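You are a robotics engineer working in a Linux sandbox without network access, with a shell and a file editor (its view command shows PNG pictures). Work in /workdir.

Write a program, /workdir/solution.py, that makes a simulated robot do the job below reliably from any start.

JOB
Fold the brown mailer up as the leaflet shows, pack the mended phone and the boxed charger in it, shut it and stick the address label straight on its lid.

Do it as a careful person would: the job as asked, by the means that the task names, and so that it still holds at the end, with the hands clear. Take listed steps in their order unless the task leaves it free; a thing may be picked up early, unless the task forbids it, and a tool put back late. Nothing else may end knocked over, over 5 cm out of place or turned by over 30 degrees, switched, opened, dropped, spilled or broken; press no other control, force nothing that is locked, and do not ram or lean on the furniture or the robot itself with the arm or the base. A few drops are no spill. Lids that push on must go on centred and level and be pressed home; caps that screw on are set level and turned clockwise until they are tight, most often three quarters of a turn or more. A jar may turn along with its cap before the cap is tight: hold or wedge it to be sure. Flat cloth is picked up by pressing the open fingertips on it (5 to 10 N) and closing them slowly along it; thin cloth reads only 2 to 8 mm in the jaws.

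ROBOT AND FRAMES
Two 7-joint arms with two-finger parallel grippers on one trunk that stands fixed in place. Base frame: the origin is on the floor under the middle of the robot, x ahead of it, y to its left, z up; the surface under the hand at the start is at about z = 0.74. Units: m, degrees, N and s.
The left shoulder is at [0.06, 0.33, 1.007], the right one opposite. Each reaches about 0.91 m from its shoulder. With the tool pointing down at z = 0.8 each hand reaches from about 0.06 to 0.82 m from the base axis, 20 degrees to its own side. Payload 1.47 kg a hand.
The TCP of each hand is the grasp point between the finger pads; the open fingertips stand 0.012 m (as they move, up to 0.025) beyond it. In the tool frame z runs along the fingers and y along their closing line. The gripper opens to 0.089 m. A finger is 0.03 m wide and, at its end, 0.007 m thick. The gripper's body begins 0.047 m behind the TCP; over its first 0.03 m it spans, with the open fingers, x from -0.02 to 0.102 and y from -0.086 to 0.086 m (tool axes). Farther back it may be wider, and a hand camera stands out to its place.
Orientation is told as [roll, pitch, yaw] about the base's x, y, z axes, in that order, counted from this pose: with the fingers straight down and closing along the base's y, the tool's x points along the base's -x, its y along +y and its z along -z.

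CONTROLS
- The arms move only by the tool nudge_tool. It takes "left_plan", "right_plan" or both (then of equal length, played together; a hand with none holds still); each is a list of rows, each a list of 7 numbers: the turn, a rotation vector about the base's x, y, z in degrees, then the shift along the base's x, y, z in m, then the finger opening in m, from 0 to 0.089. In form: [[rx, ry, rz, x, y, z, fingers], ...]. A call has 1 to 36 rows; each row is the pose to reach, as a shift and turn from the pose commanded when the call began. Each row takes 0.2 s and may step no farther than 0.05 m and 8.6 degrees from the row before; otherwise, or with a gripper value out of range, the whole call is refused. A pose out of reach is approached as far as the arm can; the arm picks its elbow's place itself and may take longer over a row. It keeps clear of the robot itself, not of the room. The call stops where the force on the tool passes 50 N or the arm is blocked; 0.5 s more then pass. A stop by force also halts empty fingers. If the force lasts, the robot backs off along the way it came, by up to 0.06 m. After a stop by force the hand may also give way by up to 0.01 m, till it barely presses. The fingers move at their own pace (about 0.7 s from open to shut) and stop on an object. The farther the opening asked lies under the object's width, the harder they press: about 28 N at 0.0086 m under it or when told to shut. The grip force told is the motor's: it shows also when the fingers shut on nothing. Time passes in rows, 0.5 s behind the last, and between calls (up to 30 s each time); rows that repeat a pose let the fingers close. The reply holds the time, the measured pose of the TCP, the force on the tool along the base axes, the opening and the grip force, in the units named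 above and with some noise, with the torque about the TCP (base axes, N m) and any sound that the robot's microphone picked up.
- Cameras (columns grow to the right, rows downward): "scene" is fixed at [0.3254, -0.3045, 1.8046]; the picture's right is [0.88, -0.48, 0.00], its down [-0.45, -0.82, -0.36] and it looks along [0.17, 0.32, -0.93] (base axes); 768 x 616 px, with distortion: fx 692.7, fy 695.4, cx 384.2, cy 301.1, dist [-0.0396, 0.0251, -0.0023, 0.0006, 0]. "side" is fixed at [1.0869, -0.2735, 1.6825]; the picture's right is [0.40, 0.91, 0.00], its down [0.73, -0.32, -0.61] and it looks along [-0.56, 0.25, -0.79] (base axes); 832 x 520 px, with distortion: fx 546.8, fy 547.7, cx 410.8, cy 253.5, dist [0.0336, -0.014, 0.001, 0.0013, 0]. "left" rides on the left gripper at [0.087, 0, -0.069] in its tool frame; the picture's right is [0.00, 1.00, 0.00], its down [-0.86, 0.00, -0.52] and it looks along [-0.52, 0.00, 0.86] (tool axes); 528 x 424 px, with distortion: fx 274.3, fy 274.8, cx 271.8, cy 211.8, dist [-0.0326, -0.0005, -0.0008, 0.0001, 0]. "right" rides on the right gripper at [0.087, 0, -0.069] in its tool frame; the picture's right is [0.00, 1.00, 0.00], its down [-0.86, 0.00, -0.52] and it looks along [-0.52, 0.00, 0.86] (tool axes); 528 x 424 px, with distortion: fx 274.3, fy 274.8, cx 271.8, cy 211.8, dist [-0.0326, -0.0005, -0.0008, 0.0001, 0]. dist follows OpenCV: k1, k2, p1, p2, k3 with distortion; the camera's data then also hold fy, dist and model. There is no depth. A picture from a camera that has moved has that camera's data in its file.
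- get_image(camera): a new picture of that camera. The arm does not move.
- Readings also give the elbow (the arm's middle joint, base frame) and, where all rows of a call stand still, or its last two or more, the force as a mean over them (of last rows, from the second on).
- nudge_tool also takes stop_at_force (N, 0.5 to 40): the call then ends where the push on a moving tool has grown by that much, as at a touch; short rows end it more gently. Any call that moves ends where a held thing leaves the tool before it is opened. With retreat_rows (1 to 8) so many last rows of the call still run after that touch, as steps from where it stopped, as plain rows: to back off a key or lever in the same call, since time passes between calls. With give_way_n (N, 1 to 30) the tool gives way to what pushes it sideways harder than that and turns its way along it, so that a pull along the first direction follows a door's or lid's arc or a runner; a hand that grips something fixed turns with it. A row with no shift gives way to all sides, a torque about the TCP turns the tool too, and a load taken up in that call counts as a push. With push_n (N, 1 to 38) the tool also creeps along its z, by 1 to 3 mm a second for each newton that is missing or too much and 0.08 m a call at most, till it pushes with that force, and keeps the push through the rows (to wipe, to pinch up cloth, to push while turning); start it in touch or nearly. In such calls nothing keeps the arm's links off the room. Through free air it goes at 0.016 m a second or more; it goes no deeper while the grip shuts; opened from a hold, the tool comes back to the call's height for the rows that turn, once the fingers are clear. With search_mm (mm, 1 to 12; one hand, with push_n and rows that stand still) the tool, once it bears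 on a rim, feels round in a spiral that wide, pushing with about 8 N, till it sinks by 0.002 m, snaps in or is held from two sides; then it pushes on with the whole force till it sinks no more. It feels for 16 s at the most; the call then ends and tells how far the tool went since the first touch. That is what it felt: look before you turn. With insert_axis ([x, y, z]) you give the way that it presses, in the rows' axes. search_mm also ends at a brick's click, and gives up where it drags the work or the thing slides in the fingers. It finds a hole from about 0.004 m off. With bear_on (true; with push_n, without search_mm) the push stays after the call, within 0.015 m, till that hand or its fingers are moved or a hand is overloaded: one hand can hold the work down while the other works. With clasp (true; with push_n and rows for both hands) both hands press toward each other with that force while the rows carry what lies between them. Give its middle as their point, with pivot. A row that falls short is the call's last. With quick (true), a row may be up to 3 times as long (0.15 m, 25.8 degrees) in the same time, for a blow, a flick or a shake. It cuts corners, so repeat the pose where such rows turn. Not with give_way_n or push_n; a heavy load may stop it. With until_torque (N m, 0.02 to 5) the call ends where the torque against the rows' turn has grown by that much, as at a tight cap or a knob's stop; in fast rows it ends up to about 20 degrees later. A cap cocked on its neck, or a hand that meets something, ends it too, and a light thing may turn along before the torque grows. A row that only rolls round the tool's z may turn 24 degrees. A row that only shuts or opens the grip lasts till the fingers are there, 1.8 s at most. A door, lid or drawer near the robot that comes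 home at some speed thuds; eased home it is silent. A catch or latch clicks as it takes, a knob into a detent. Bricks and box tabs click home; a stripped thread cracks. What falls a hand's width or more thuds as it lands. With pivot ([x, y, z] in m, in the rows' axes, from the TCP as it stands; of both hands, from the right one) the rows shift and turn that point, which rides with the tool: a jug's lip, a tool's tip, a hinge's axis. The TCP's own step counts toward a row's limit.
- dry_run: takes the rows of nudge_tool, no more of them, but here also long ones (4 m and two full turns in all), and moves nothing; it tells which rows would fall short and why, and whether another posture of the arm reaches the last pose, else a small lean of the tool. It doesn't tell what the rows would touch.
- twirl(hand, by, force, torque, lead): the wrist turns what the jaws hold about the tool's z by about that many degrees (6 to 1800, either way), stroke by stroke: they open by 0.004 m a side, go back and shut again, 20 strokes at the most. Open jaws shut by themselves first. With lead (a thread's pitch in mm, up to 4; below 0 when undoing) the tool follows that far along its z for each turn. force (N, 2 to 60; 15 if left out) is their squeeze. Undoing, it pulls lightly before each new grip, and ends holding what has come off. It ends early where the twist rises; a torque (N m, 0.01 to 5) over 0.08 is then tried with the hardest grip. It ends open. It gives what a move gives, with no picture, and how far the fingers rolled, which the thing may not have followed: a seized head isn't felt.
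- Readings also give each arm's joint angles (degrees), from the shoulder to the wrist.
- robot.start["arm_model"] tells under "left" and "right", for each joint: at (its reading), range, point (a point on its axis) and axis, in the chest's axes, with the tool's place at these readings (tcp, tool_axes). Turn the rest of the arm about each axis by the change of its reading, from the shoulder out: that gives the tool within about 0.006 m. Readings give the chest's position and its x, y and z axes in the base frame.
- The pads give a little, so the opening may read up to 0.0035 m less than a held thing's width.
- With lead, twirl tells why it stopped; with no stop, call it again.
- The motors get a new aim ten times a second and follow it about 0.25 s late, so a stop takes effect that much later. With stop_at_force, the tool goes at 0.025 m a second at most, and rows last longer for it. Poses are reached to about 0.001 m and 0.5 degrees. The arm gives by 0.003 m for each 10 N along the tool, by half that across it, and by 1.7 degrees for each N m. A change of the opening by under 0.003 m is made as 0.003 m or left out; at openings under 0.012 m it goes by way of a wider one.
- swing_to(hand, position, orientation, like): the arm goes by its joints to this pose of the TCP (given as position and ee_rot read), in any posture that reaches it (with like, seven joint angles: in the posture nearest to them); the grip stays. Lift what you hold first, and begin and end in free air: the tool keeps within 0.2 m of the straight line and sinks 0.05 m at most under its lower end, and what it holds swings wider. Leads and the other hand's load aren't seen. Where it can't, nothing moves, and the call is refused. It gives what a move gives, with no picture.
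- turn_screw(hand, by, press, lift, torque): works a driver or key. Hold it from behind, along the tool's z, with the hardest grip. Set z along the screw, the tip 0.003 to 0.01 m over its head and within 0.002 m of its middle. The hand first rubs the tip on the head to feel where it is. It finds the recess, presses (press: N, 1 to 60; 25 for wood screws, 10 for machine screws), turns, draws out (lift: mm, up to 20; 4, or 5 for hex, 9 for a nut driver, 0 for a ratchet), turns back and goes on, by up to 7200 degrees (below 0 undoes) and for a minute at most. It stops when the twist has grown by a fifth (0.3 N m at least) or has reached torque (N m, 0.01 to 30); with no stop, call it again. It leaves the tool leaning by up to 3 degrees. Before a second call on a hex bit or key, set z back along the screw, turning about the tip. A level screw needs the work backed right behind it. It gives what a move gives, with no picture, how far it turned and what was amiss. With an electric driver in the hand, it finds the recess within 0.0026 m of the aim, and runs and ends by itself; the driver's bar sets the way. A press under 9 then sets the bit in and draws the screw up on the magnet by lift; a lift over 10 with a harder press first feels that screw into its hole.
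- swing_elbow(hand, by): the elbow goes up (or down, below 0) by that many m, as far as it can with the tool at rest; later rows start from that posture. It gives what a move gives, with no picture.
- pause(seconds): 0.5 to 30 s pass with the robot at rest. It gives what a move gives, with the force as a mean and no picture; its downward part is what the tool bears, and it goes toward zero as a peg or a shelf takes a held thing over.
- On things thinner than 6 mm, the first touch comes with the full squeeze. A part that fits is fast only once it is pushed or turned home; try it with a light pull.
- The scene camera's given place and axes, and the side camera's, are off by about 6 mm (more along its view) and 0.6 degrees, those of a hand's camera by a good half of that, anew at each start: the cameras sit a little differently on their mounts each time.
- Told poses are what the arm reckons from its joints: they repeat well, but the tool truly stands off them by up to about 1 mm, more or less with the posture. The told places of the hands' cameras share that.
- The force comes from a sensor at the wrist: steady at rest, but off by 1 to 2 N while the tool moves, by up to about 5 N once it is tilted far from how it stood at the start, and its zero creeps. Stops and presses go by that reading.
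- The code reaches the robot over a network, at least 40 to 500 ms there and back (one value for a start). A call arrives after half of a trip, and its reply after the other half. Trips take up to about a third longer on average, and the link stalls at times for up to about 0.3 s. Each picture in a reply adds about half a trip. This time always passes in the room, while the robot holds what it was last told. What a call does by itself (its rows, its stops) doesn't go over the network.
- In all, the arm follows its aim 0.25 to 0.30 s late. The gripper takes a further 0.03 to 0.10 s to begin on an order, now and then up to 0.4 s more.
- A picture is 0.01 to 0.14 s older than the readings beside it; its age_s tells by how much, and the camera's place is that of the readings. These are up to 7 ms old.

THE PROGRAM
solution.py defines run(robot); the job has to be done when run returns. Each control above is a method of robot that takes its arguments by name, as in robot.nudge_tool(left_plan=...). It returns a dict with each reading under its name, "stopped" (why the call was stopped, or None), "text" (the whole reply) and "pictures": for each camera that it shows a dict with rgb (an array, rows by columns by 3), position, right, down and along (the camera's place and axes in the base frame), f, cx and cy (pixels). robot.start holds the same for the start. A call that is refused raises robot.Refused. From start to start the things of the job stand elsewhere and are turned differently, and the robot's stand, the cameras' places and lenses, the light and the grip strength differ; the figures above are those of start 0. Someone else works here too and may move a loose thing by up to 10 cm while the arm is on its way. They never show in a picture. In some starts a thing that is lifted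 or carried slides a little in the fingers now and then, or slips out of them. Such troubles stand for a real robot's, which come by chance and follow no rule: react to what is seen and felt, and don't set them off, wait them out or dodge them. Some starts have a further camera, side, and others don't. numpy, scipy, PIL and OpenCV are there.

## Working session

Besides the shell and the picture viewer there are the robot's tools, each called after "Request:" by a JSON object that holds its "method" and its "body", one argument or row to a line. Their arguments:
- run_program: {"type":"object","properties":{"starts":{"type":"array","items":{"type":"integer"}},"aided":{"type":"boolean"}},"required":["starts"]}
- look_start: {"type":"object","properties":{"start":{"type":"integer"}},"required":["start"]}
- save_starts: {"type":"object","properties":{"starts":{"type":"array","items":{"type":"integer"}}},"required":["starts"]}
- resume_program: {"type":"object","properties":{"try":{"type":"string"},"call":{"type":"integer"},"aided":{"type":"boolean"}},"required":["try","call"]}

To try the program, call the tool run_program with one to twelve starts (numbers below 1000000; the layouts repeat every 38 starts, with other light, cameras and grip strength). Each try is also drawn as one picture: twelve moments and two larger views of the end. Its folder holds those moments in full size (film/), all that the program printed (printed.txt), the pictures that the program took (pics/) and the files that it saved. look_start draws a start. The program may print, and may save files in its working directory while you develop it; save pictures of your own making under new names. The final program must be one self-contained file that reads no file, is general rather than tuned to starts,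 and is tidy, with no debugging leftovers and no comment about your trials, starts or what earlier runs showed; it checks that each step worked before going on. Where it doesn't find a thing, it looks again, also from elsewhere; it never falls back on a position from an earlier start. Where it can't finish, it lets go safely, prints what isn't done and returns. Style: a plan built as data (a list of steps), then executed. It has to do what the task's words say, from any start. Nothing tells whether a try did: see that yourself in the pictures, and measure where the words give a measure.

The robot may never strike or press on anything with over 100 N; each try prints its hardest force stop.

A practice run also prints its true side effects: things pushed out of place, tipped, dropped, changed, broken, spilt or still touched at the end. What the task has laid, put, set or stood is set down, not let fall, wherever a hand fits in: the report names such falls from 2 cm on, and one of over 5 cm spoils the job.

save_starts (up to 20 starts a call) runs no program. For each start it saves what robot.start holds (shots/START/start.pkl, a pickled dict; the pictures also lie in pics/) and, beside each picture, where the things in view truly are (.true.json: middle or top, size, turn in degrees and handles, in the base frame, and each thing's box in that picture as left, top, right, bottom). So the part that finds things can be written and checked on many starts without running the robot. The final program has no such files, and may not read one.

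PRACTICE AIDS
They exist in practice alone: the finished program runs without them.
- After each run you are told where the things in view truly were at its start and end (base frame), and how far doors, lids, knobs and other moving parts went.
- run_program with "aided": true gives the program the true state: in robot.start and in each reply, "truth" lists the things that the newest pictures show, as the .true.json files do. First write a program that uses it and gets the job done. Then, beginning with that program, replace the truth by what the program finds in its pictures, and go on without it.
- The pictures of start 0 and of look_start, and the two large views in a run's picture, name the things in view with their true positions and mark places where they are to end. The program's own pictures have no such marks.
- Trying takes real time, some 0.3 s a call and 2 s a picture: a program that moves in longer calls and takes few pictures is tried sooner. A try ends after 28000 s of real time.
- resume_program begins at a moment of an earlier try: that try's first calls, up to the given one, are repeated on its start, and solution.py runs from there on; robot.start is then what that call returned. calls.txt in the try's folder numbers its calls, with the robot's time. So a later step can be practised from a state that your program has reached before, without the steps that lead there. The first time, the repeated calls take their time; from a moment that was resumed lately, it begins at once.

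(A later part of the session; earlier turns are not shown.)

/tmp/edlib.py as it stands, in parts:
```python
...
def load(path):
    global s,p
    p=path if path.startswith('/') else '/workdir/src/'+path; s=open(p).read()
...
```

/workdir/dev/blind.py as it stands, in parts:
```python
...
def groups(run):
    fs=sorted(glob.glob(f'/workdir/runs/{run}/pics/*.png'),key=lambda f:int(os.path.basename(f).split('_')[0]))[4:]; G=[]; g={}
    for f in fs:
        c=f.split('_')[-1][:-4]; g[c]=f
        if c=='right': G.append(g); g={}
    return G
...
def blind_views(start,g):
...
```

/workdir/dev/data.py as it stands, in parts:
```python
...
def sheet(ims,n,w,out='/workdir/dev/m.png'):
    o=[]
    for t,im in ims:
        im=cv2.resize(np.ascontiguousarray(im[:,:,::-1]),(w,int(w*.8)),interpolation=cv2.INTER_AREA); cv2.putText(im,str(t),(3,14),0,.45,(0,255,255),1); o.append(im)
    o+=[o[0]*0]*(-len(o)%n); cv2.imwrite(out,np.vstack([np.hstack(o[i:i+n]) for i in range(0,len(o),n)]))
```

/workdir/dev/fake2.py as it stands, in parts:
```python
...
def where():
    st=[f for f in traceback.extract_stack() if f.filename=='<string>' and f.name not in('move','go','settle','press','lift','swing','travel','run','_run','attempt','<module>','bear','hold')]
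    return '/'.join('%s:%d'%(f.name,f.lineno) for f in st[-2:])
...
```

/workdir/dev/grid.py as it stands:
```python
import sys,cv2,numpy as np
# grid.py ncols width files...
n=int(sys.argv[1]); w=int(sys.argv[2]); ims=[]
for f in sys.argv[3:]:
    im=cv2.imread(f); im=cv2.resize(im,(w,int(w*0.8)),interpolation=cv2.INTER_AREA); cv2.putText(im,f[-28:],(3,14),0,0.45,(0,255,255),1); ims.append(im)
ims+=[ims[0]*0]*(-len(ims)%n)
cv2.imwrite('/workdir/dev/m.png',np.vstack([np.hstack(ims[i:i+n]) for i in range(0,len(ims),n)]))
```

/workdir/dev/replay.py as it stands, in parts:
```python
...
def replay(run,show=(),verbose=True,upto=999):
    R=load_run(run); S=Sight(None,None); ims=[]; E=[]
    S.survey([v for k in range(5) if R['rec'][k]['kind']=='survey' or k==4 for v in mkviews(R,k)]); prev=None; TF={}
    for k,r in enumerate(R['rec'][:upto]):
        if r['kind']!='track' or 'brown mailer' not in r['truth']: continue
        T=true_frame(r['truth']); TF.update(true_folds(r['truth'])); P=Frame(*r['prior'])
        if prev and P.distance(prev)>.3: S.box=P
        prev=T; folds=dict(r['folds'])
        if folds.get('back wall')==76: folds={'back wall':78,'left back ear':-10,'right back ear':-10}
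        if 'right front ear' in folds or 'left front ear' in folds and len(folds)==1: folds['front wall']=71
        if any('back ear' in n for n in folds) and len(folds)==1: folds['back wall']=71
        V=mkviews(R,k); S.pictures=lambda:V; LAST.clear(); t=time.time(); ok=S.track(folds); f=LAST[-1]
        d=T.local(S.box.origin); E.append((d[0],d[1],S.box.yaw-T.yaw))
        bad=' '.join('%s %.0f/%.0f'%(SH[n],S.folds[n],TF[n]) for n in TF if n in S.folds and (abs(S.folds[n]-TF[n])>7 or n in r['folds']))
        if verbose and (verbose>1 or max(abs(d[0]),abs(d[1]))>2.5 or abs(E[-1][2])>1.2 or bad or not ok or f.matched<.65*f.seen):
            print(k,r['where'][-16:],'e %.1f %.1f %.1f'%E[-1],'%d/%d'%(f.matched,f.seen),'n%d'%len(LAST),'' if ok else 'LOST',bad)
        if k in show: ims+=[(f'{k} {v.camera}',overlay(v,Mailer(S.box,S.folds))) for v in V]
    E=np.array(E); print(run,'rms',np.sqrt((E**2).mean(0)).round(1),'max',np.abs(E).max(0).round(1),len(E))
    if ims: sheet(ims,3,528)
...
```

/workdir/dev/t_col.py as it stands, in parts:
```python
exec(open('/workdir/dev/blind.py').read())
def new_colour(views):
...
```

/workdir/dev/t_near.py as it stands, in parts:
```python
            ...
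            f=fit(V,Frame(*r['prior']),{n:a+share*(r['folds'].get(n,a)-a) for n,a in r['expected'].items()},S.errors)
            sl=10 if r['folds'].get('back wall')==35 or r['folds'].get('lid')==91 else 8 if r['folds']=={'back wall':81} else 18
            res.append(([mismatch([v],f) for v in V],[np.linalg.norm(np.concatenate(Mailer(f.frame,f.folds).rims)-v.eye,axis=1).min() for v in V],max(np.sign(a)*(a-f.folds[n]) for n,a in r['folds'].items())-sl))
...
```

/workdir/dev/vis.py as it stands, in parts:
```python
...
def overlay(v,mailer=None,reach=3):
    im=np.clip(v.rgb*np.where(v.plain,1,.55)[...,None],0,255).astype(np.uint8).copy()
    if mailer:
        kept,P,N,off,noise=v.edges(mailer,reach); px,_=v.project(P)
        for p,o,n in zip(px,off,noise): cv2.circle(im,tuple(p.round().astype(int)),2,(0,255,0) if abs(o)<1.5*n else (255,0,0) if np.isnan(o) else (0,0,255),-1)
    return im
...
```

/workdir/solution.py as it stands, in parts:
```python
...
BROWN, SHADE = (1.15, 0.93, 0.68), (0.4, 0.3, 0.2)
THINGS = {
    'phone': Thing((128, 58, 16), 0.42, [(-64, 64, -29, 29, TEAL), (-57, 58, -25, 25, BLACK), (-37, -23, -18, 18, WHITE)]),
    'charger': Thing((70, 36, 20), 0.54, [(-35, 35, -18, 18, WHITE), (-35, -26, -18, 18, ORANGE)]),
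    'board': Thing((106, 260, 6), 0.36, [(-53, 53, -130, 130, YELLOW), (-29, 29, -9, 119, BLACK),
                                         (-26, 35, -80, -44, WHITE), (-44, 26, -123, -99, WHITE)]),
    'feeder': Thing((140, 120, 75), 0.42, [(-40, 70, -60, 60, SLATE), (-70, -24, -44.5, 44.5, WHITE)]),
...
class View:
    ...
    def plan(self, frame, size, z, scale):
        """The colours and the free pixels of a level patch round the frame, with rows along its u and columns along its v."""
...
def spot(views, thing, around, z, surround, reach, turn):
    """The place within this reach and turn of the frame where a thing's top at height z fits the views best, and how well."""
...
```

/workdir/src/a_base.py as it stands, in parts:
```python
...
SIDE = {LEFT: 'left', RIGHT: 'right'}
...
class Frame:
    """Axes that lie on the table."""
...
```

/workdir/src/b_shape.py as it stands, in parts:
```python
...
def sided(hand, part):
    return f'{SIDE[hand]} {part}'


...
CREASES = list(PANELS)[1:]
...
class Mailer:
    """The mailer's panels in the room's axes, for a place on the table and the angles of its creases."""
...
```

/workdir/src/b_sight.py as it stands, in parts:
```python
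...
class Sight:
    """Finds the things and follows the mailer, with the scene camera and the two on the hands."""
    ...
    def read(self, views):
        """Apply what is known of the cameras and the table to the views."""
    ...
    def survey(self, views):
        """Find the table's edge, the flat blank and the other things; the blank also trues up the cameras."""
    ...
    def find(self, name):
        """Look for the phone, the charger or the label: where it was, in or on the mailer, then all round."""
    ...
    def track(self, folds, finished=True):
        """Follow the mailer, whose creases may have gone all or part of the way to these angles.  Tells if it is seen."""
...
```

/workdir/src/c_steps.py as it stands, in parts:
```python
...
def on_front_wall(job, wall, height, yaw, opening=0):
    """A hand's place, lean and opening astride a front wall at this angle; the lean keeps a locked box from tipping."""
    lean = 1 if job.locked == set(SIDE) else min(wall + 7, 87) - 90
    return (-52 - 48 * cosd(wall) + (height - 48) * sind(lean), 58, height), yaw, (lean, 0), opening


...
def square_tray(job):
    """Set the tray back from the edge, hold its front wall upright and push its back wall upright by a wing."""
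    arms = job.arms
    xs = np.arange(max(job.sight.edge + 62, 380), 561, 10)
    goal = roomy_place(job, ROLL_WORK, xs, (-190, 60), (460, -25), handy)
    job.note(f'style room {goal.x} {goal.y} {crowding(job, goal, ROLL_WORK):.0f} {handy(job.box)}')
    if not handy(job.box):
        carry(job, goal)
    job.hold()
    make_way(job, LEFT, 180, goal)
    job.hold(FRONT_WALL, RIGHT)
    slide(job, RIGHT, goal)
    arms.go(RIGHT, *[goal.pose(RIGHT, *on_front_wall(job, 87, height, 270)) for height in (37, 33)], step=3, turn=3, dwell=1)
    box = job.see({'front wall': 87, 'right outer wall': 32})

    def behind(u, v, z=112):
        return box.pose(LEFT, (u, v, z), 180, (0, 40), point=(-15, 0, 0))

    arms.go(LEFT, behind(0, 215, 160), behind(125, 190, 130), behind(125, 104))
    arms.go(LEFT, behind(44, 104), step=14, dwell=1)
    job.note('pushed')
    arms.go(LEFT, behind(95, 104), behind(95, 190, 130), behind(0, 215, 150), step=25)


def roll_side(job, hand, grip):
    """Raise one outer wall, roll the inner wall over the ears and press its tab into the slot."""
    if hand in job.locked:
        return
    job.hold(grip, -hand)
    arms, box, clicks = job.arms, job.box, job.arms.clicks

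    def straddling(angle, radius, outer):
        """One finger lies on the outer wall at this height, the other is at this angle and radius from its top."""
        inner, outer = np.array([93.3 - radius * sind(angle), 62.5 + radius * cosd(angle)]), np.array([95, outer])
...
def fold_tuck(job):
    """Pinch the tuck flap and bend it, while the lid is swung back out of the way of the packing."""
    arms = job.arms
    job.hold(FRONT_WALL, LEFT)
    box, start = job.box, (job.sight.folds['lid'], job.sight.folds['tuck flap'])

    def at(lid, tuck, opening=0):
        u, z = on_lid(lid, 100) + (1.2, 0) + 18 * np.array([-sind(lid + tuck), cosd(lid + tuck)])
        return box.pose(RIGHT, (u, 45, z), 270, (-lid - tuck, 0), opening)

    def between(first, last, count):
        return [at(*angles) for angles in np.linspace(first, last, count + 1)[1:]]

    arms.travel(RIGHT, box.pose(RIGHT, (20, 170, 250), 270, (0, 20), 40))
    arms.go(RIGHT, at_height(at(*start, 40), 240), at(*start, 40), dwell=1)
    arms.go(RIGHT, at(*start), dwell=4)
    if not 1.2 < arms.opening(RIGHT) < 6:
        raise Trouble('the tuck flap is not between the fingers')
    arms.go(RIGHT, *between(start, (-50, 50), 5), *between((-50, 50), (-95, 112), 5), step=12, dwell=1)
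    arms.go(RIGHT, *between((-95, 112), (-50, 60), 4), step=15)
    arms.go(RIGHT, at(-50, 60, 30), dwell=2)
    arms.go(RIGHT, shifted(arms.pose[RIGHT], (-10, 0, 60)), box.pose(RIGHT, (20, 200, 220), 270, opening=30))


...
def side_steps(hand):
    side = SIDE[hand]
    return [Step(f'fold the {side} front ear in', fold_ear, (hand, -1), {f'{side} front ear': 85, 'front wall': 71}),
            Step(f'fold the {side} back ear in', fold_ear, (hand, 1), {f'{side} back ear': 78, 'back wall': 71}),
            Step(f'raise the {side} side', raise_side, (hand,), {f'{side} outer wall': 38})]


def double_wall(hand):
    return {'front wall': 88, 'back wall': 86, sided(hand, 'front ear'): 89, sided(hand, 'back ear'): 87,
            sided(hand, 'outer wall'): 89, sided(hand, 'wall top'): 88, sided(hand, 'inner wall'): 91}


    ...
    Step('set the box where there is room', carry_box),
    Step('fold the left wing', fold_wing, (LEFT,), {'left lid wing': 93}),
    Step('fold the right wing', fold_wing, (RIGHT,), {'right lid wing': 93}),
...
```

View /workdir/dev/m.png

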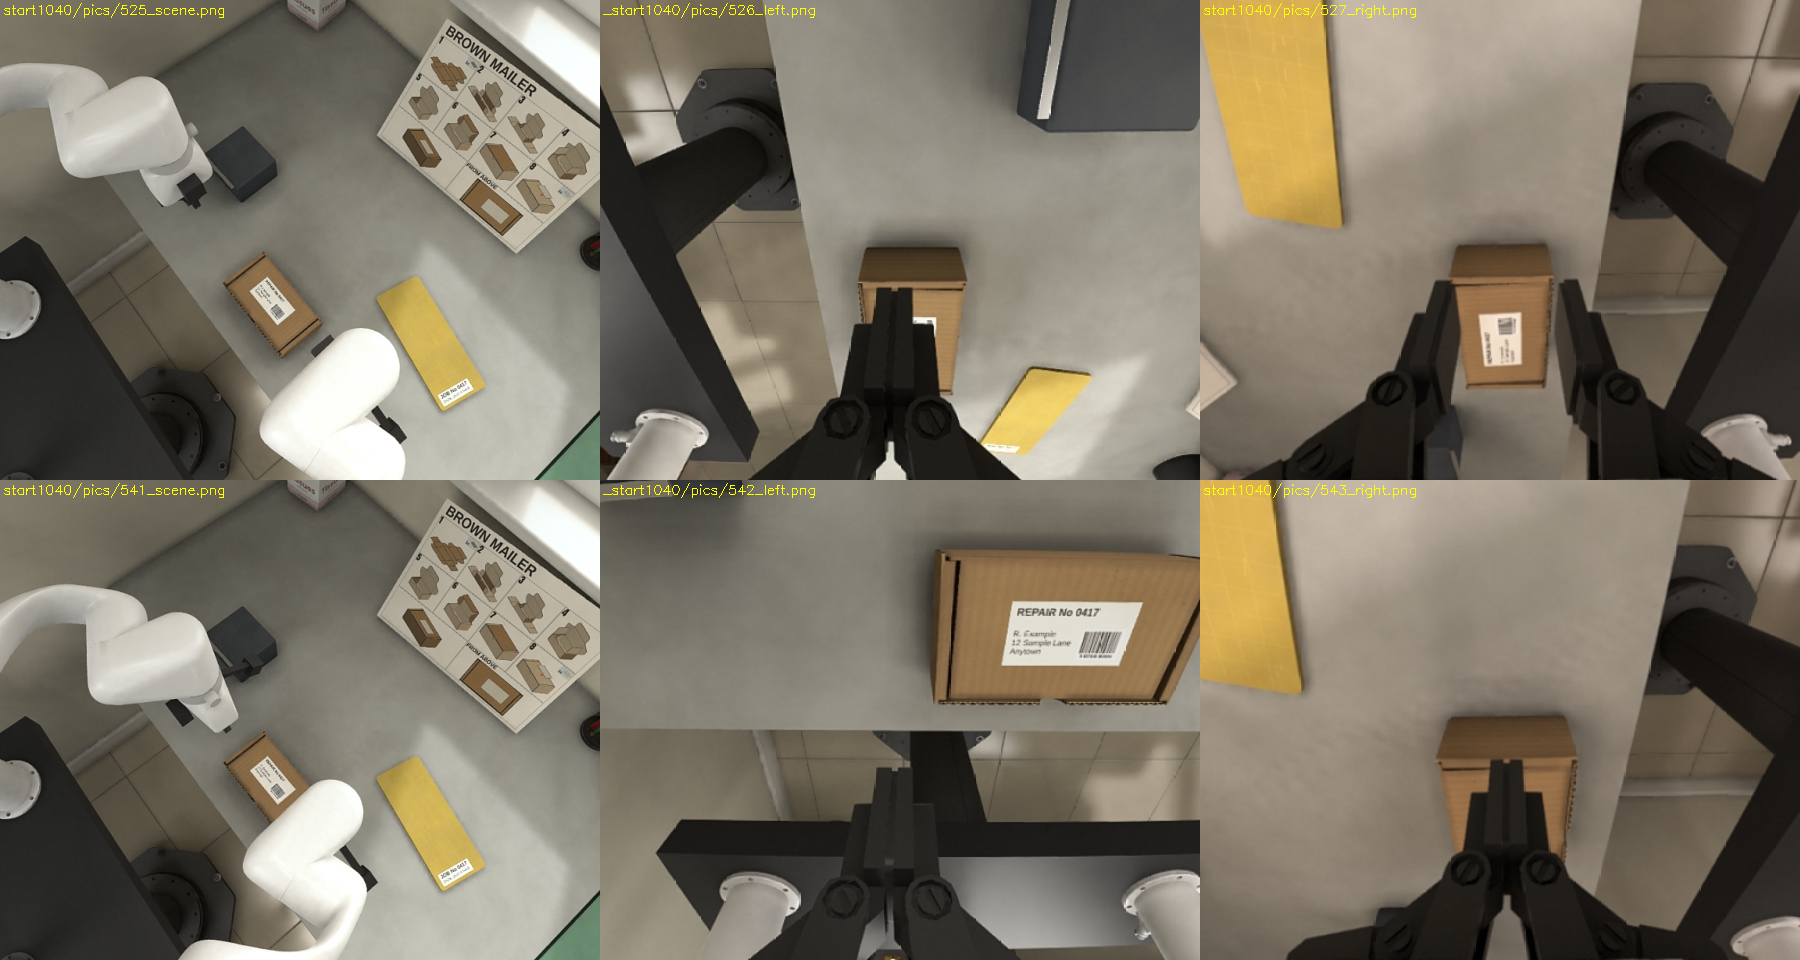

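```bash
cd /workdir; cat > dev/t_1040.py <<'EOF'
exec(open('/workdir/dev/blind.py').read())
start=pickle.load(open('/workdir/shots/1040/start.pkl','rb')); G=groups('102_start1040'); print(len(G))
S=Sight(None,None); S.survey([v for g in G[:4] for v in blind_views(start,g)]); print(S.edge,S.errors.round(1),S.table)
print({k:(round(v.x),round(v.y),round(v.yaw,1)) for k,v in S.places.items()})
E={n:90 for n in CREASES}
for h in SIDE:
    E.update({sided(h,'front ear'): 89, sided(h,'back ear'): 87, sided(h, 'outer wall'): 89, sided(h, 'wall top'): 88, sided(h, 'inner wall'): 91, sided(h,'lid wing'):93})
E.update({'front wall': 88, 'back wall': 86,'lid': 91, 'tuck flap': 88})
S.box=Frame(501,-21,0); S.expected=dict(E); ims=[]
for g in G[-12:]:
    V=blind_views(start,g); S.pictures=lambda:V
    ok=S.track({}); b=S.box
    l=S.find('label')
    print(os.path.basename(g['scene']),ok,'box %.0f %.0f %.1f'%(b.x,b.y,b.yaw), l and 'label %.0f %.0f %.1f'%(l.x,l.y,l.yaw),{SH[k]:round(v) for k,v in S.folds.items()})
ims+=[(f'{v.camera}',overlay(v,Mailer(S.box,S.folds))) for v in V]
sheet(ims,3,600)
EOF
python dev/t_1040.py; tail -40 runs/102_start1040/calls.txt | cut -c1-150
```

```text
71
380.5 [[-2.1 -1.9 17.6 -0.1 -0.2 -0. ]
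 [ 4.8 -1.6  6.6 -0.2  0.1 -0.2]
 [ 2.2 -1.7 -3.9 -0.3 -0.4  0.6]] {'scene': array([146.91873, 145.63779, 133.6128 ], dtype=float32), 'left': array([177.76608, 174.30356, 161.82944], dtype=float32), 'right': array([182.01732, 170.2938 , 155.89084], dtype=float32)}
{'board': (705, -280, np.float64(-11.6)), 'feeder': (629, 278, np.float64(2.4)), 'phone': (716, -225, np.float64(78.8)), 'charger': (693, -340, np.float64(-11.7))}
460_scene.png True box 493 -25 -0.4 None {'F': 90, 'B': 92, 'lid': 90, 'tuck': 87, 'lfe': 89, 'lbe': 87, 'lo': 90, 'lt': 88, 'li': 91, 'lw': 93, 'rfe': 89, 'rbe': 87, 'ro': 90, 'rt': 88, 'ri': 91, 'rw': 93}
473_scene.png True box 494 -24 -0.3 label 494 -23 16.6 {'F': 90, 'B': 91, 'lid': 90, 'tuck': 87, 'lfe': 89, 'lbe': 86, 'lo': 90, 'lt': 88, 'li': 91, 'lw': 93, 'rfe': 89, 'rbe': 87, 'ro': 89, 'rt': 88, 'ri': 91, 'rw': 93}
489_scene.png True box 498 -22 -0.0 label 501 -20 5.5 {'F': 89, 'B': 92, 'lid': 90, 'tuck': 87, 'lfe': 89, 'lbe': 86, 'lo': 90, 'lt': 88, 'li': 91, 'lw': 93, 'rfe': 89, 'rbe': 87, 'ro': 89, 'rt': 88, 'ri': 91, 'rw': 93}
492_scene.png True box 498 -22 -0.0 label 500 -20 6.4 {'F': 89, 'B': 92, 'lid': 90, 'tuck': 87, 'lfe': 89, 'lbe': 86, 'lo': 90, 'lt': 88, 'li': 91, 'lw': 93, 'rfe': 89, 'rbe': 87, 'ro': 89, 'rt': 88, 'ri': 91, 'rw': 93}
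499_scene.png True box 497 -22 -0.2 None {'F': 88, 'B': 91, 'lid': 90, 'tuck': 87, 'lfe': 89, 'lbe': 87, 'lo': 90, 'lt': 88, 'li': 91, 'lw': 93, 'rfe': 89, 'rbe': 87, 'ro': 90, 'rt': 88, 'ri': 91, 'rw': 93}
515_scene.png True box 500 -21 0.1 label 504 -18 6.7 {'F': 89, 'B': 92, 'lid': 90, 'tuck': 87, 'lfe': 89, 'lbe': 86, 'lo': 90, 'lt': 88, 'li': 91, 'lw': 93, 'rfe': 89, 'rbe': 87, 'ro': 89, 'rt': 88, 'ri': 91, 'rw': 93}
518_scene.png True box 500 -21 0.1 label 503 -19 6.1 {'F': 89, 'B': 92, 'lid': 90, 'tuck': 87, 'lfe': 89, 'lbe': 86, 'lo': 90, 'lt': 88, 'li': 91, 'lw': 93, 'rfe': 89, 'rbe': 87, 'ro': 89, 'rt': 88, 'ri': 91, 'rw': 93}
525_scene.png True box 500 -21 -0.1 label 502 -20 -0.0 {'F': 88, 'B': 91, 'lid': 90, 'tuck': 87, 'lfe': 89, 'lbe': 87, 'lo': 89, 'lt': 88, 'li': 91, 'lw': 93, 'rfe': 89, 'rbe': 87, 'ro': 90, 'rt': 88, 'ri': 91, 'rw': 93}
541_scene.png True box 501 -21 0.2 label 504 -18 4.9 {'F': 90, 'B': 91, 'lid': 90, 'tuck': 87, 'lfe': 89, 'lbe': 86, 'lo': 90, 'lt': 88, 'li': 91, 'lw': 93, 'rfe': 89, 'rbe': 87, 'ro': 89, 'rt': 88, 'ri': 91, 'rw': 93}
544_scene.png True box 501 -21 0.2 label 504 -18 5.3 {'F': 90, 'B': 91, 'lid': 90, 'tuck': 87, 'lfe': 89, 'lbe': 86, 'lo': 90, 'lt': 88, 'li': 91, 'lw': 93, 'rfe': 89, 'rbe': 87, 'ro': 89, 'rt': 88, 'ri': 91, 'rw': 93}
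551_scene.png True box 501 -21 0.1 label 503 -20 0.2 {'F': 88, 'B': 91, 'lid': 90, 'tuck': 87, 'lfe': 89, 'lbe': 87, 'lo': 90, 'lt': 88, 'li': 91, 'lw': 93, 'rfe': 89, 'rbe': 86, 'ro': 90, 'rt': 88, 'ri': 91, 'rw': 93}
558_scene.png True box 501 -21 0.0 label 503 -20 0.6 {'F': 88, 'B': 91, 'lid': 90, 'tuck': 87, 'lfe': 89, 'lbe': 87, 'lo': 90, 'lt': 88, 'li': 91, 'lw': 93, 'rfe': 89, 'rbe': 87, 'ro': 91, 'rt': 88, 'ri': 91, 'rw': 93}
496 821.0 s nudge_tool
497 823.7 s swing_to
498 824.8 s nudge_tool
499 825.8 s nudge_tool
500 826.0 s get_image
501 826.4 s get_image
502 826.7 s get_image
503 829.6 s swing_to
504 831.8 s nudge_tool
505 834.0 s nudge_tool
506 836.7 s nudge_tool
507 839.5 s nudge_tool
508 843.0 s nudge_tool
509 845.8 s nudge_tool
510 848.6 s nudge_tool
511 852.2 s nudge_tool
512 854.9 s nudge_tool
513 857.7 s nudge_tool
514 860.1 s nudge_tool
515 861.4 s nudge_tool
516 861.7 s get_image
517 862.0 s get_image
518 862.3 s get_image
519 863.0 s get_image
520 863.4 s get_image
521 863.7 s get_image
522 865.9 s nudge_tool
523 868.5 s swing_to
524 869.7 s nudge_tool
525 870.9 s nudge_tool
526 871.1 s get_image
527 871.5 s get_image
528 871.8 s get_image
529 873.0 s nudge_tool
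530 874.5 s nudge_tool
531 875.7 s nudge_tool
532 876.9 s nudge_tool
533 877.1 s get_image
534 877.5 s get_image
535 877.8 s get_image
```

View /workdir/dev/m.png

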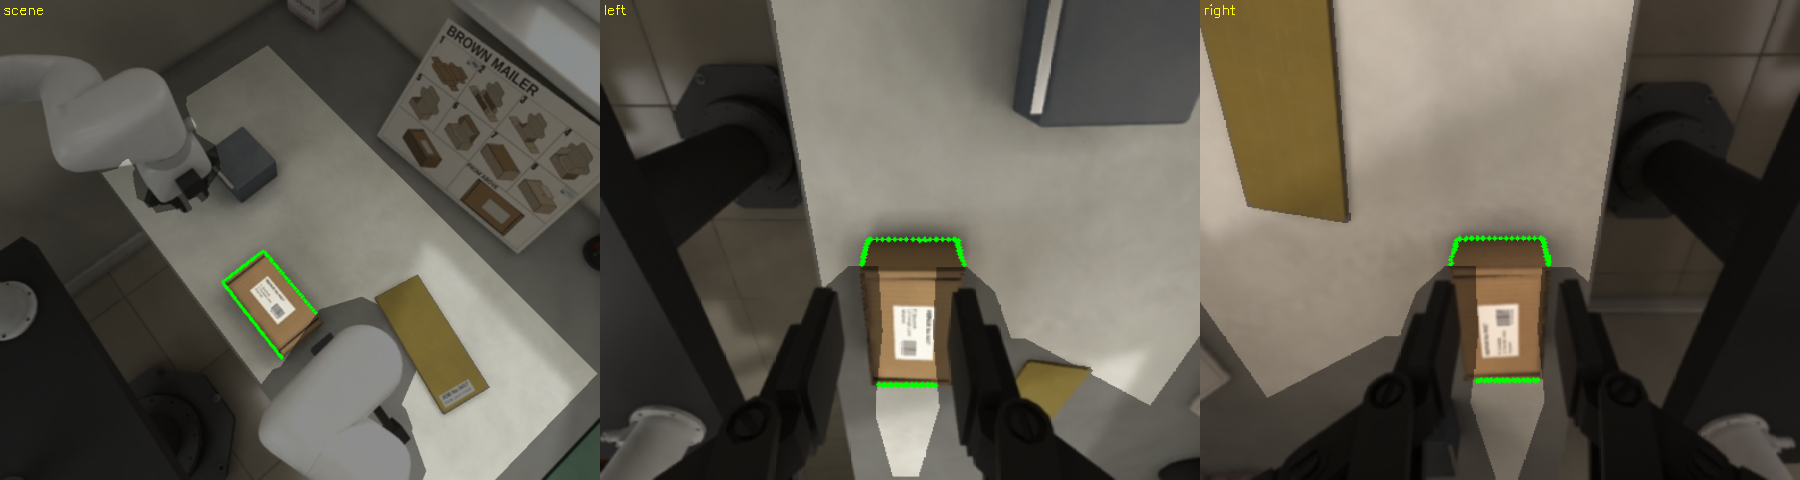

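```bash
cd /workdir; cat > dev/t_1040b.py <<'EOF'
exec(open('/workdir/dev/blind.py').read())
start=pickle.load(open('/workdir/shots/1040/start.pkl','rb')); G=groups('102_start1040'); print(len(G))
S=Sight(None,None); S.survey([v for g in G[:4] for v in blind_views(start,g)])
pickle.dump((S.edge,S.errors,S.table,{k:(v.x,v.y,v.yaw) for k,v in S.places.items()}),open('/tmp/s1040.pkl','wb'))
ims=[]
for g in (G[-10],G[-4],G[-1]):
    V=S.read(blind_views(start,g))
    for v in V:
        c,f=v.plan(Frame(503,-20,0),(120,160),65.5,0.4)
        im=np.clip(c*140,0,255)*np.where(f,1,.5)[...,None]
        ims.append((v.camera,im.astype(np.uint8)))
        p,a=spot([v],THINGS['label'],Frame(501,-21,0),65.5,BROWN,45,45)
        print(v.camera,'%.1f %.1f %.1f %.2f'%(p.x,p.y,p.yaw,a), c[150,200].round(2), c[70,200].round(2))
sheet(ims,3,500)
EOF
python dev/t_1040b.py; sed -n 420,426p solution.py
```

```text
71
scene 498.5 -20.2 -0.6 0.49 [1.5  1.48 1.49] [0.92 0.73 0.55]
left 501.0 -19.3 -0.1 0.81 [1.27 1.28 1.3 ] [0.86 0.69 0.5 ]
right 566.9 -60.8 7.4 0.04 [0.13 0.13 0.12] [0.12 0.12 0.11]
scene 502.7 -18.5 -0.1 0.51 [1.5  1.48 1.5 ] [0.94 0.74 0.56]
left 504.3 -17.8 0.4 0.81 [1.28 1.3  1.33] [0.85 0.69 0.5 ]
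right 430.5 -51.9 -15.1 0.06 [0.19 0.18 0.18] [0.14 0.14 0.13]
scene 502.8 -20.2 0.4 0.74 [1.54 1.52 1.54] [0.96 0.76 0.57]
left 502.8 -16.0 -0.1 0.68 [1.41 1.44 1.48] [0.94 0.76 0.55]
right 502.8 -22.8 0.4 0.70 [1.34 1.32 1.31] [0.82 0.65 0.47]

# A thing's top is painted with patches (u0, u1, v0, v1, colour); colours are shares of the table's.
# It counts as seen where a picture is at least this alike.
Thing = namedtuple('Thing', 'size alike patches')
BARE, WHITE, BLACK, SLATE = (1, 1, 1), (1.45, 1.45, 1.45), (0.25, 0.25, 0.25), (0.45, 0.47, 0.5)
YELLOW, ORANGE, TEAL = (1.05, 0.9, 0.5), (1.45, 1.2, 0.6), (0.45, 0.85, 0.9)
BROWN, SHADE = (1.15, 0.93, 0.68), (0.4, 0.3, 0.2)
```

View /workdir/dev/m.png

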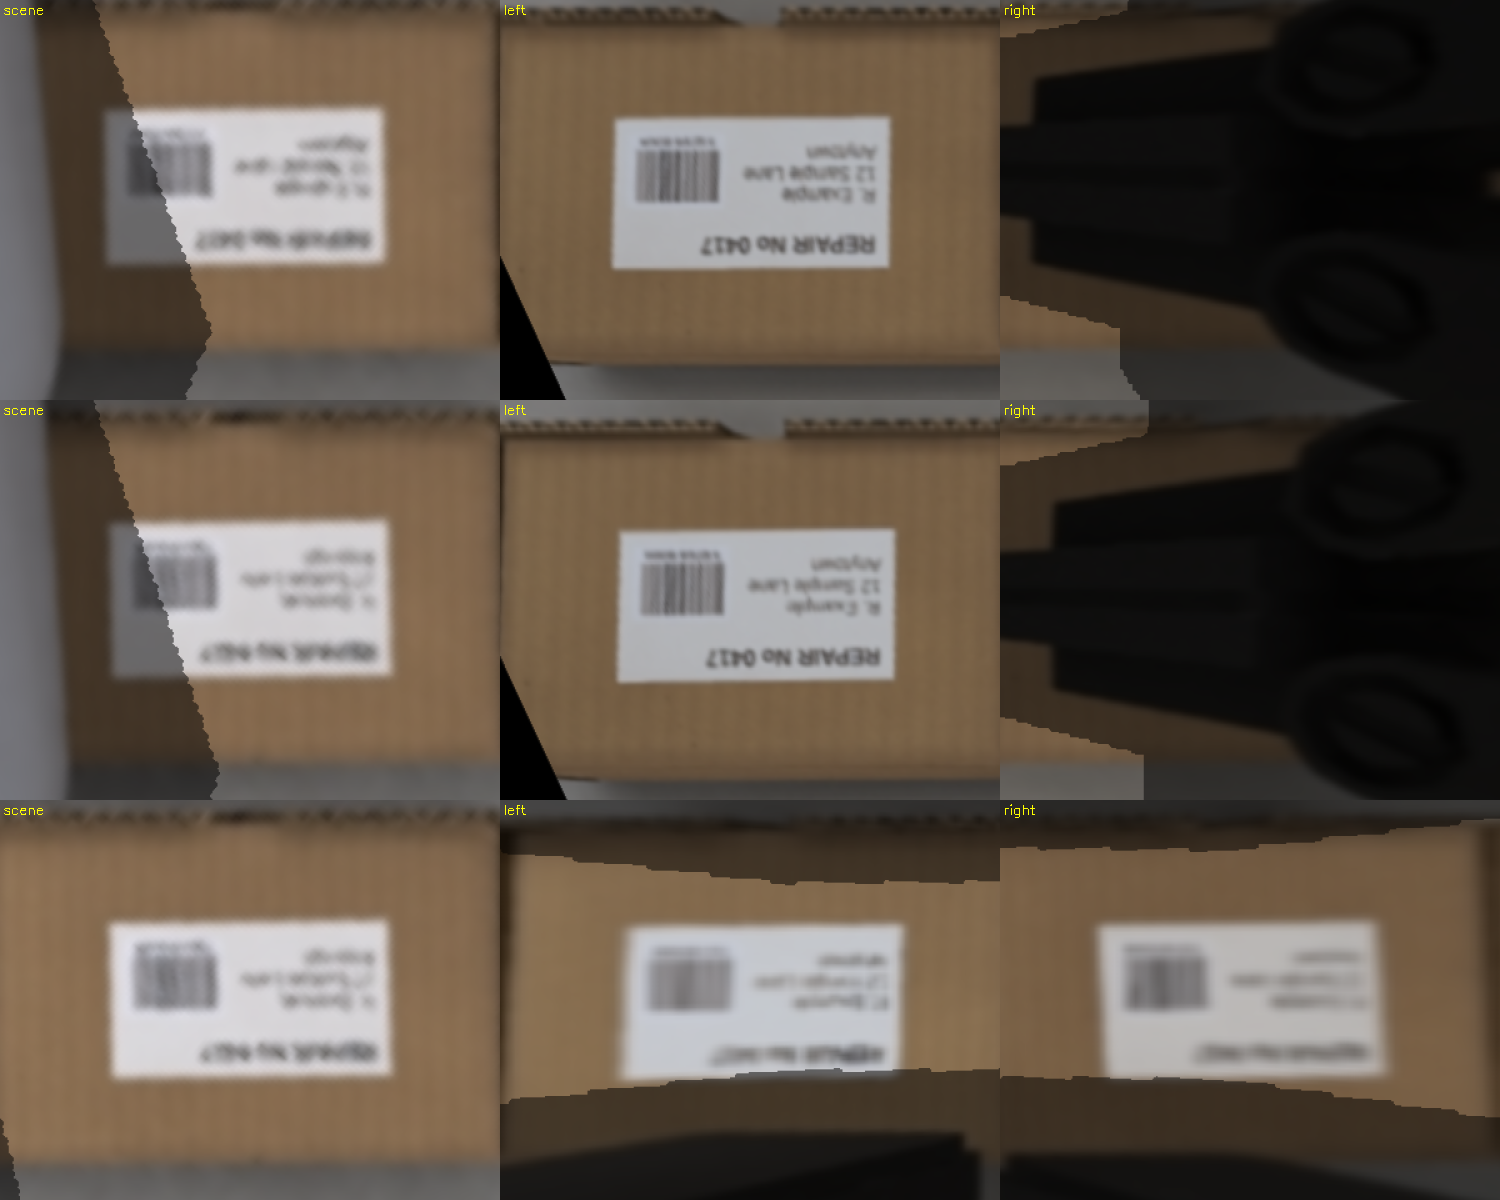

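```bash
cd /workdir; cat > dev/t_1040c.py <<'EOF'
exec(open('/workdir/dev/blind.py').read())
start=pickle.load(open('/workdir/shots/1040/start.pkl','rb')); G=groups('102_start1040')
S=Sight(None,None); S.edge,S.errors,S.table,P=pickle.load(open('/tmp/s1040.pkl','rb')); S.places={k:Frame(*v) for k,v in P.items()}
S.box=Frame(500,-21,0)
for g in G[-17:]:
    V=blind_views(start,g); S.pictures=lambda:V
    l=S.find('label'); f=S.places['feeder']
    print(os.path.basename(g['scene']),'feeder %.0f %.0f %.1f'%(f.x,f.y,f.yaw), l and 'label %.0f %.0f %.1f'%(l.x,l.y,l.yaw))
EOF
python dev/t_1040c.py; sed -n 1228,1310p solution.py
```

```text
424_scene.png feeder 629 278 2.4 label 583 263 1.3
438_scene.png feeder 629 278 2.4 None
444_scene.png feeder 629 278 2.4 label 581 276 1.8
448_scene.png feeder 628 277 2.8 label 580 274 1.7
456_scene.png feeder 597 201 40.2 None
460_scene.png feeder 625 195 72.1 None
473_scene.png feeder 625 195 72.1 label 496 -22 -0.1
489_scene.png feeder 625 195 72.1 label 501 -19 -0.1
492_scene.png feeder 625 195 72.1 label 501 -20 -0.1
499_scene.png feeder 653 208 93.5 None
515_scene.png feeder 653 208 93.5 label 503 -19 0.4
518_scene.png feeder 653 208 93.5 label 503 -19 0.4
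525_scene.png feeder 662 209 103.4 label 502 -20 -0.1
541_scene.png feeder 662 209 103.4 label 504 -18 0.4
544_scene.png feeder 662 209 103.4 label 504 -18 0.4
551_scene.png feeder 668 211 110.8 label 503 -20 -0.1
558_scene.png feeder 668 211 110.2 label 503 -20 0.4


def handy(box):
    """Whether the right hand can hold the front wall with its camera turned outward."""
    ahead, inward = box.place((-55, -58, 0))[:2] - RIGHT_SHOULDER
    return np.hypot(ahead, inward) > 315 and inward < 1.1 * ahead


def square_tray(job):
    """Set the tray back from the edge, hold its front wall upright and push its back wall upright by a wing."""
    arms = job.arms
    xs = np.arange(max(job.sight.edge + 62, 380), 561, 10)
    goal = roomy_place(job, ROLL_WORK, xs, (-190, 60), (460, -25), handy)
    if not handy(job.box):
        carry(job, goal)
    job.hold()
    make_way(job, LEFT, 180, goal)
    job.hold(FRONT_WALL, RIGHT)
    slide(job, RIGHT, goal)
    arms.go(RIGHT, *[goal.pose(RIGHT, *on_front_wall(job, 87, height, 270)) for height in (37, 33)], step=3, turn=3, dwell=1)
    box = job.see({'front wall': 87, 'right outer wall': 32})

    def behind(u, v, z=112):
        return box.pose(LEFT, (u, v, z), 180, (0, 40), point=(-15, 0, 0))

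    arms.go(LEFT, behind(0, 215, 160), behind(125, 190, 130), behind(125, 104))
    arms.go(LEFT, behind(44, 104), step=14, dwell=1)
    arms.go(LEFT, behind(95, 104), behind(95, 190, 130), behind(0, 215, 150), step=25)


def roll_side(job, hand, grip):
    """Raise one outer wall, roll the inner wall over the ears and press its tab into the slot."""
    if hand in job.locked:
        return
    job.hold(grip, -hand)
    arms, box, clicks = job.arms, job.box, job.arms.clicks

    def straddling(angle, radius, outer):
        """One finger lies on the outer wall at this height, the other is at this angle and radius from its top."""
        inner, outer = np.array([93.3 - radius * sind(angle), 62.5 + radius * cosd(angle)]), np.array([95, outer])
        gap = inner - outer
        return box.pose(hand, (6, *(inner + outer) / 2), 180, (0, np.degrees(np.arctan2(gap[1], -gap[0]))), np.hypot(*gap))

    def on_outer_wall(lean, height, opening):
        at = (6, 93.3 + height * sind(lean) + 1.5 * cosd(lean), 1.5 + height * cosd(lean) - 1.5 * sind(lean))
        return box.pose(hand, at, 180, (0, lean), opening, (0, -opening / 2, 0))

    def inside(z, v, lean=0, opening=89, yaw=200, u=12):
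        return box.pose(hand, (u, v, z), yaw, (0, lean), opening, (15, opening / 2, 0))

    def entering(v, z, lean, opening):
        return box.pose(hand, (6, v + opening / 2 * cosd(lean), z - opening / 2 * sind(lean)), 180, (0, lean), opening)

    arms.travel(hand, entering(215, 150, 40, 0))
    arms.go(hand, entering(235, 100, 40, 0), entering(228, 32, 40, 0))
    arms.go(hand, *itertools.starmap(entering, ((208, 35, 40, 0), (196, 56, 42, 0), (174, 82, 48, 10), (152, 99, 54, 25),
                                                (128, 106, 60, 45), (104, 96, 60, 45), (78, 86, 60, 45))), step=12, dwell=1)
    arms.go(hand, *itertools.starmap(straddling, ((60, 30, 45), (90, 30, 45), (105, 30, 41), (120, 30, 39), (135, 31, 38),
                                                  (146, 30, 38))), step=6, turn=6, dwell=1)
    # Squeezing the free end toward the outer wall moves the bend from the top crease into the inner one.
    arms.go(hand, on_outer_wall(2, 42, 45), on_outer_wall(8, 50, 80), on_outer_wall(20, 55, 80), step=10)
    arms.go(hand, on_outer_wall(20, 55, 68), gripped(on_outer_wall(20, 55, 63), 52), step=3, dwell=3)
    arms.go(hand, gripped(on_outer_wall(20, 48, 63), 57), gripped(on_outer_wall(20, 30, 62), 56),
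            gripped(on_outer_wall(20, 16, 58), 52), step=6, dwell=1)
    arms.go(hand, on_outer_wall(20, 24, 60), on_outer_wall(20, 26, 80), step=5, dwell=1)
    arms.go(hand, on_outer_wall(20, 52, 82), straddling(68, 75, 50), straddling(45, 66, 48), straddling(45, 45, 46),
            step=12, dwell=1)
    arms.go(hand, straddling(75, 44, 45), straddling(100, 41, 43), step=8, dwell=1)
    arms.go(hand, straddling(120, 37, 40), straddling(135, 33, 38), straddling(146, 30, 38), step=6, turn=6, dwell=1)
    # The inner finger leads the tab over the slot while the open hand's knuckle presses on the ridge.
    arms.go(hand, inside(37, 77, 0, 30, 180, 22), inside(37, 77, 0, 55, 185, 20), inside(34, 77), inside(22, 78, -3),
            inside(18, 87, -7), inside(15, 94, -8), step=7, turn=4, dwell=2)
    for depth in (-2, -7, -11, -14, -17):
        arms.go(hand, inside(depth, 95, -8), step=3, dwell=1)
        if arms.clicks > clicks:
            job.locked.add(hand)
        if arms.force(hand)[2] > (27 if hand in job.locked else 41):
            break
    arms.go(hand, inside(4, 88, -4), inside(20, 78), step=6)
    arms.settle(hand, inside(40, 76), inside(90, 76), inside(160, 120), beside(box, hand, 200, 89), step=25)
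    if hand not in job.locked:
        raise Trouble('the tab has not clicked into its slot')
```

```bash
cd /workdir; ls runs/102_start1049/pics | grep scene.png | tr '\n' ' '; echo; awk '{printf "%s:%s:%s ", $1,$2,substr($4,1,5)}' runs/102_start1049/calls.txt | fold -w 200 | sed -n 14,36p; grep -l "not clicked" runs/*/printed.txt
```

```text
000_scene.png 005_scene.png 009_scene.png 018_scene.png 024_scene.png 028_scene.png 035_scene.png 046_scene.png 061_scene.png 072_scene.png 085_scene.png 092_scene.png 100_scene.png 112_scene.png 119_scene.png 125_scene.png 132_scene.png 136_scene.png 143_scene.png 151_scene.png 157_scene.png 166_scene.png 176_scene.png 181_scene.png 188_scene.png 192_scene.png 199_scene.png 206_scene.png 212_scene.png 221_scene.png 230_scene.png 235_scene.png 240_scene.png 246_scene.png 270_scene.png 277_scene.png 283_scene.png 313_scene.png 317_scene.png 323_scene.png 354_scene.png 358_scene.png 364_scene.png 387_scene.png 396_scene.png 402_scene.png 409_scene.png 414_scene.png 420_scene.png 428_scene.png 436_scene.png 442_scene.png 450_scene.png 460_scene.png 468_scene.png 472_scene.png 479_scene.png 487_scene.png 494_scene.png 498_scene.png 505_scene.png 513_scene.png 518_scene.png 531_scene.png 537_scene.png 541_scene.png 549_scene.png 553_scene.png 566_scene.png 582_scene.png 585_scene.png 
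nudge 175:261.8:nudge 176:263.5:nudge 177:265.1:nudge 178:265.2:get_i 179:265.4:get_i 180:265.5:get_i 181:267.9:swing 182:270.0:nudge 183:274.4:nudge 184:277.7:nudge 185:277.8:get_i 186:277.9:get_i 18
7:278.1:get_i 188:281.1:nudge 189:285.5:nudge 190:288.2:nudge 191:288.3:get_i 192:288.5:get_i 193:288.6:get_i 194:290.3:nudge 195:295.5:swing 196:297.5:nudge 197:302.2:nudge 198:305.2:nudge 199:305.3:
get_i 200:305.5:get_i 201:305.6:get_i 202:307.1:nudge 203:307.9:nudge 204:310.7:nudge 205:312.8:swing 206:313.7:nudge 207:319.2:swing 208:319.3:get_i 209:319.4:get_i 210:319.6:get_i 211:322.2:nudge 21
2:324.1:nudge 213:324.2:get_i 214:324.3:get_i 215:324.5:get_i 216:326.7:nudge 217:328.7:nudge 218:328.8:get_i 219:329.0:get_i 220:329.1:get_i 221:332.9:nudge 222:334.9:nudge 223:338.0:nudge 224:338.1:
get_i 225:338.3:get_i 226:338.4:get_i 227:339.6:nudge 228:341.1:nudge 229:345.3:nudge 230:348.8:nudge 231:350.6:nudge 232:352.7:nudge 233:355.7:nudge 234:357.6:nudge 235:361.2:nudge 236:363.3:nudge 23
7:365.6:nudge 238:366.4:nudge 239:370.1:nudge 240:372.1:nudge 241:373.4:nudge 242:374.6:nudge 243:375.7:nudge 244:377.6:nudge 245:380.4:nudge 246:380.5:get_i 247:380.6:get_i 248:380.8:get_i 249:381.9:
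nudge 250:383.4:nudge 251:385.6:nudge 252:386.9:nudge 253:387.0:get_i 254:387.1:get_i 255:387.3:get_i 256:390.6:nudge 257:393.4:nudge 258:394.7:nudge 259:394.8:get_i 260:394.9:get_i 261:395.1:get_i 26
2:398.6:swing 263:400.0:nudge 264:404.3:nudge 265:407.8:nudge 266:409.6:nudge 267:411.7:nudge 268:414.1:nudge 269:416.0:nudge 270:418.8:nudge 271:420.9:nudge 272:422.5:nudge 273:426.2:nudge 274:428.2:
nudge 275:429.5:nudge 276:430.8:nudge 277:431.8:nudge 278:433.7:nudge 279:436.5:nudge 280:437.4:nudge 281:439.6:swing 282:440.4:nudge 283:441.9:nudge 284:444.3:nudge 285:445.2:nudge 286:447.5:swing 28
7:447.6:get_i 288:447.7:get_i 289:447.9:get_i 290:450.7:swing 291:450.8:get_i 292:451.0:get_i 293:451.1:get_i 294:453.7:nudge 295:455.6:nudge 296:456.8:nudge 297:456.9:get_i 298:457.0:get_i 299:457.2:
get_i 300:460.9:swing 301:462.4:nudge 302:466.6:nudge 303:470.1:nudge 304:471.9:nudge 305:474.0:nudge 306:477.0:nudge 307:478.9:nudge 308:481.7:nudge 309:483.8:nudge 310:485.7:nudge 311:489.3:nudge 31
2:491.4:nudge 313:492.7:nudge 314:493.9:nudge 315:495.0:nudge 316:496.0:nudge 317:498.1:nudge 318:500.9:nudge 319:501.8:nudge 320:504.0:swing 321:504.8:nudge 322:506.5:nudge 323:508.9:nudge 324:509.8:
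nudge 325:512.0:swing 326:512.1:get_i 327:512.3:get_i 328:512.4:get_i 329:515.4:swing 330:515.4:get_i 331:515.6:get_i 332:515.8:get_i 333:518.3:nudge 334:520.4:nudge 335:521.6:nudge 336:521.7:get_i 33
7:521.9:get_i 338:522.0:get_i 339:525.5:swing 340:527.0:nudge 341:531.3:nudge 342:534.7:nudge 343:536.6:nudge 344:538.6:nudge 345:541.1:nudge 346:543.0:nudge 347:545.8:nudge 348:547.9:nudge 349:549.5:
nudge 350:553.2:nudge 351:555.2:nudge 352:556.5:nudge 353:557.7:nudge 354:558.8:nudge 355:559.8:nudge 356:561.9:nudge 357:564.7:nudge 358:564.8:get_i 359:565.0:get_i 360:565.1:get_i 361:566.5:nudge 36
2:568.0:nudge 363:570.5:nudge 364:573.3:swing 365:574.1:nudge 366:577.1:swing 367:577.2:get_i 368:577.4:get_i 369:577.6:get_i 370:579.9:nudge 371:581.8:nudge 372:583.1:nudge 373:583.2:get_i 374:583.3:
get_i 375:583.5:get_i 376:586.6:nudge 377:587.5:nudge 378:588.9:nudge 379:591.0:nudge 380:591.1:get_i 381:591.2:get_i 382:591.4:get_i 383:595.9:swing 384:600.3:swing 385:600.4:get_i 386:600.5:get_i 38
7:600.7:get_i 388:603.1:nudge 389:604.9:nudge 390:606.2:nudge 391:606.3:get_i 392:606.5:get_i 393:606.6:get_i 394:609.8:nudge 395:613.0:nudge 396:615.1:nudge 397:618.5:nudge 398:620.7:nudge 399:620.8:
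get_i 400:621.0:get_i 401:621.1:get_i 402:622.3:nudge 403:623.9:nudge 404:625.9:nudge 405:627.3:nudge 406:628.6:nudge 407:628.7:get_i 408:628.9:get_i 409:629.0:get_i 410:631.4:nudge 411:633.2:nudge 41
2:634.5:nudge 413:634.6:get_i 414:634.8:get_i 415:634.9:get_i 416:638.1:nudge 417:641.3:nudge 418:643.4:nudge 419:646.2:nudge 420:648.5:nudge 421:648.5:get_i 422:648.7:get_i 423:648.8:get_i 424:650.2:
nudge 425:652.3:nudge 426:654.3:nudge 427:659.4:nudge 428:661.7:nudge 429:663.2:nudge 430:665.4:nudge 431:665.5:get_i 432:665.6:get_i 433:665.8:get_i 434:666.9:nudge 435:668.6:nudge 436:670.9:nudge 43
7:671.9:nudge 438:675.8:nudge 439:675.9:get_i 440:676.0:get_i 441:676.2:get_i 442:678.6:nudge 443:678.7:get_i 444:678.8:get_i 445:679.0:get_i 446:681.3:nudge 447:682.8:nudge 448:684.2:nudge 449:688.3:
nudge 450:688.4:get_i 451:688.5:get_i 452:688.7:get_i 453:693.1:nudge 454:694.6:nudge 455:695.4:nudge 456:697.3:nudge 457:699.1:nudge 458:699.2:get_i 459:699.4:get_i 460:699.5:get_i 461:702.1:nudge 46
runs/102_start1049/printed.txt
```

```bash
cd /workdir; cat > dev/t_1040d.py <<'EOF'
exec(open('/workdir/dev/blind.py').read())
start=pickle.load(open('/workdir/shots/1040/start.pkl','rb')); G=groups('102_start1040')
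S=Sight(None,None); S.edge,S.errors,S.table,P=pickle.load(open('/tmp/s1040.pkl','rb')); S.places={k:Frame(*v) for k,v in P.items()}
S.box=Frame(497,-23,0)
for g in G:
    if os.path.basename(g['scene'])[:3] not in ('444','448','456','473','489','515','541'): continue
    V=blind_views(start,g); S.pictures=lambda:V
    l=S.find('label'); f=S.places['feeder']
    print(os.path.basename(g['scene']),'feeder %.0f %.0f %.1f'%(f.x,f.y,f.yaw), l and 'label %.0f %.0f %.1f'%(l.x,l.y,l.yaw), 'lid score %.2f'%spot(V,THINGS['label'],S.box,65.5,BROWN,45,45)[1])
EOF
python dev/t_1040d.py; P=runs/102_start1049/pics; ls $P | grep png | sed -n 108,135p | tr '\n' ' '; python dev/grid.py 3 600 $P/283_scene.png $P/284_left.png $P/285_right.png $P/313_scene.png $P/314_left.png $P/315_right.png $P/323_scene.png $P/324_left.png $P/325_right.png
```

```text
272_right.png 277_scene.png 278_left.png 279_right.png 283_scene.png 284_left.png 285_right.png 313_scene.png 314_left.png 315_right.png 317_scene.png 318_left.png 319_right.png 323_scene.png 324_left.png 325_right.png 354_scene.png 355_left.png 356_right.png 358_scene.png 359_left.png 360_right.png 364_scene.png 365_left.png 366_right.png 387_scene.png 388_left.png 389_right.png Traceback (most recent call last):
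  File "/workdir/dev/t_1040d.py", line 6, in <module>
    if os.path.basename(g['scene'])[:3] not in ('444','448','456','473','489','515','541'): continue
                        ~^^^^^^^^^
KeyError: 'scene'
```

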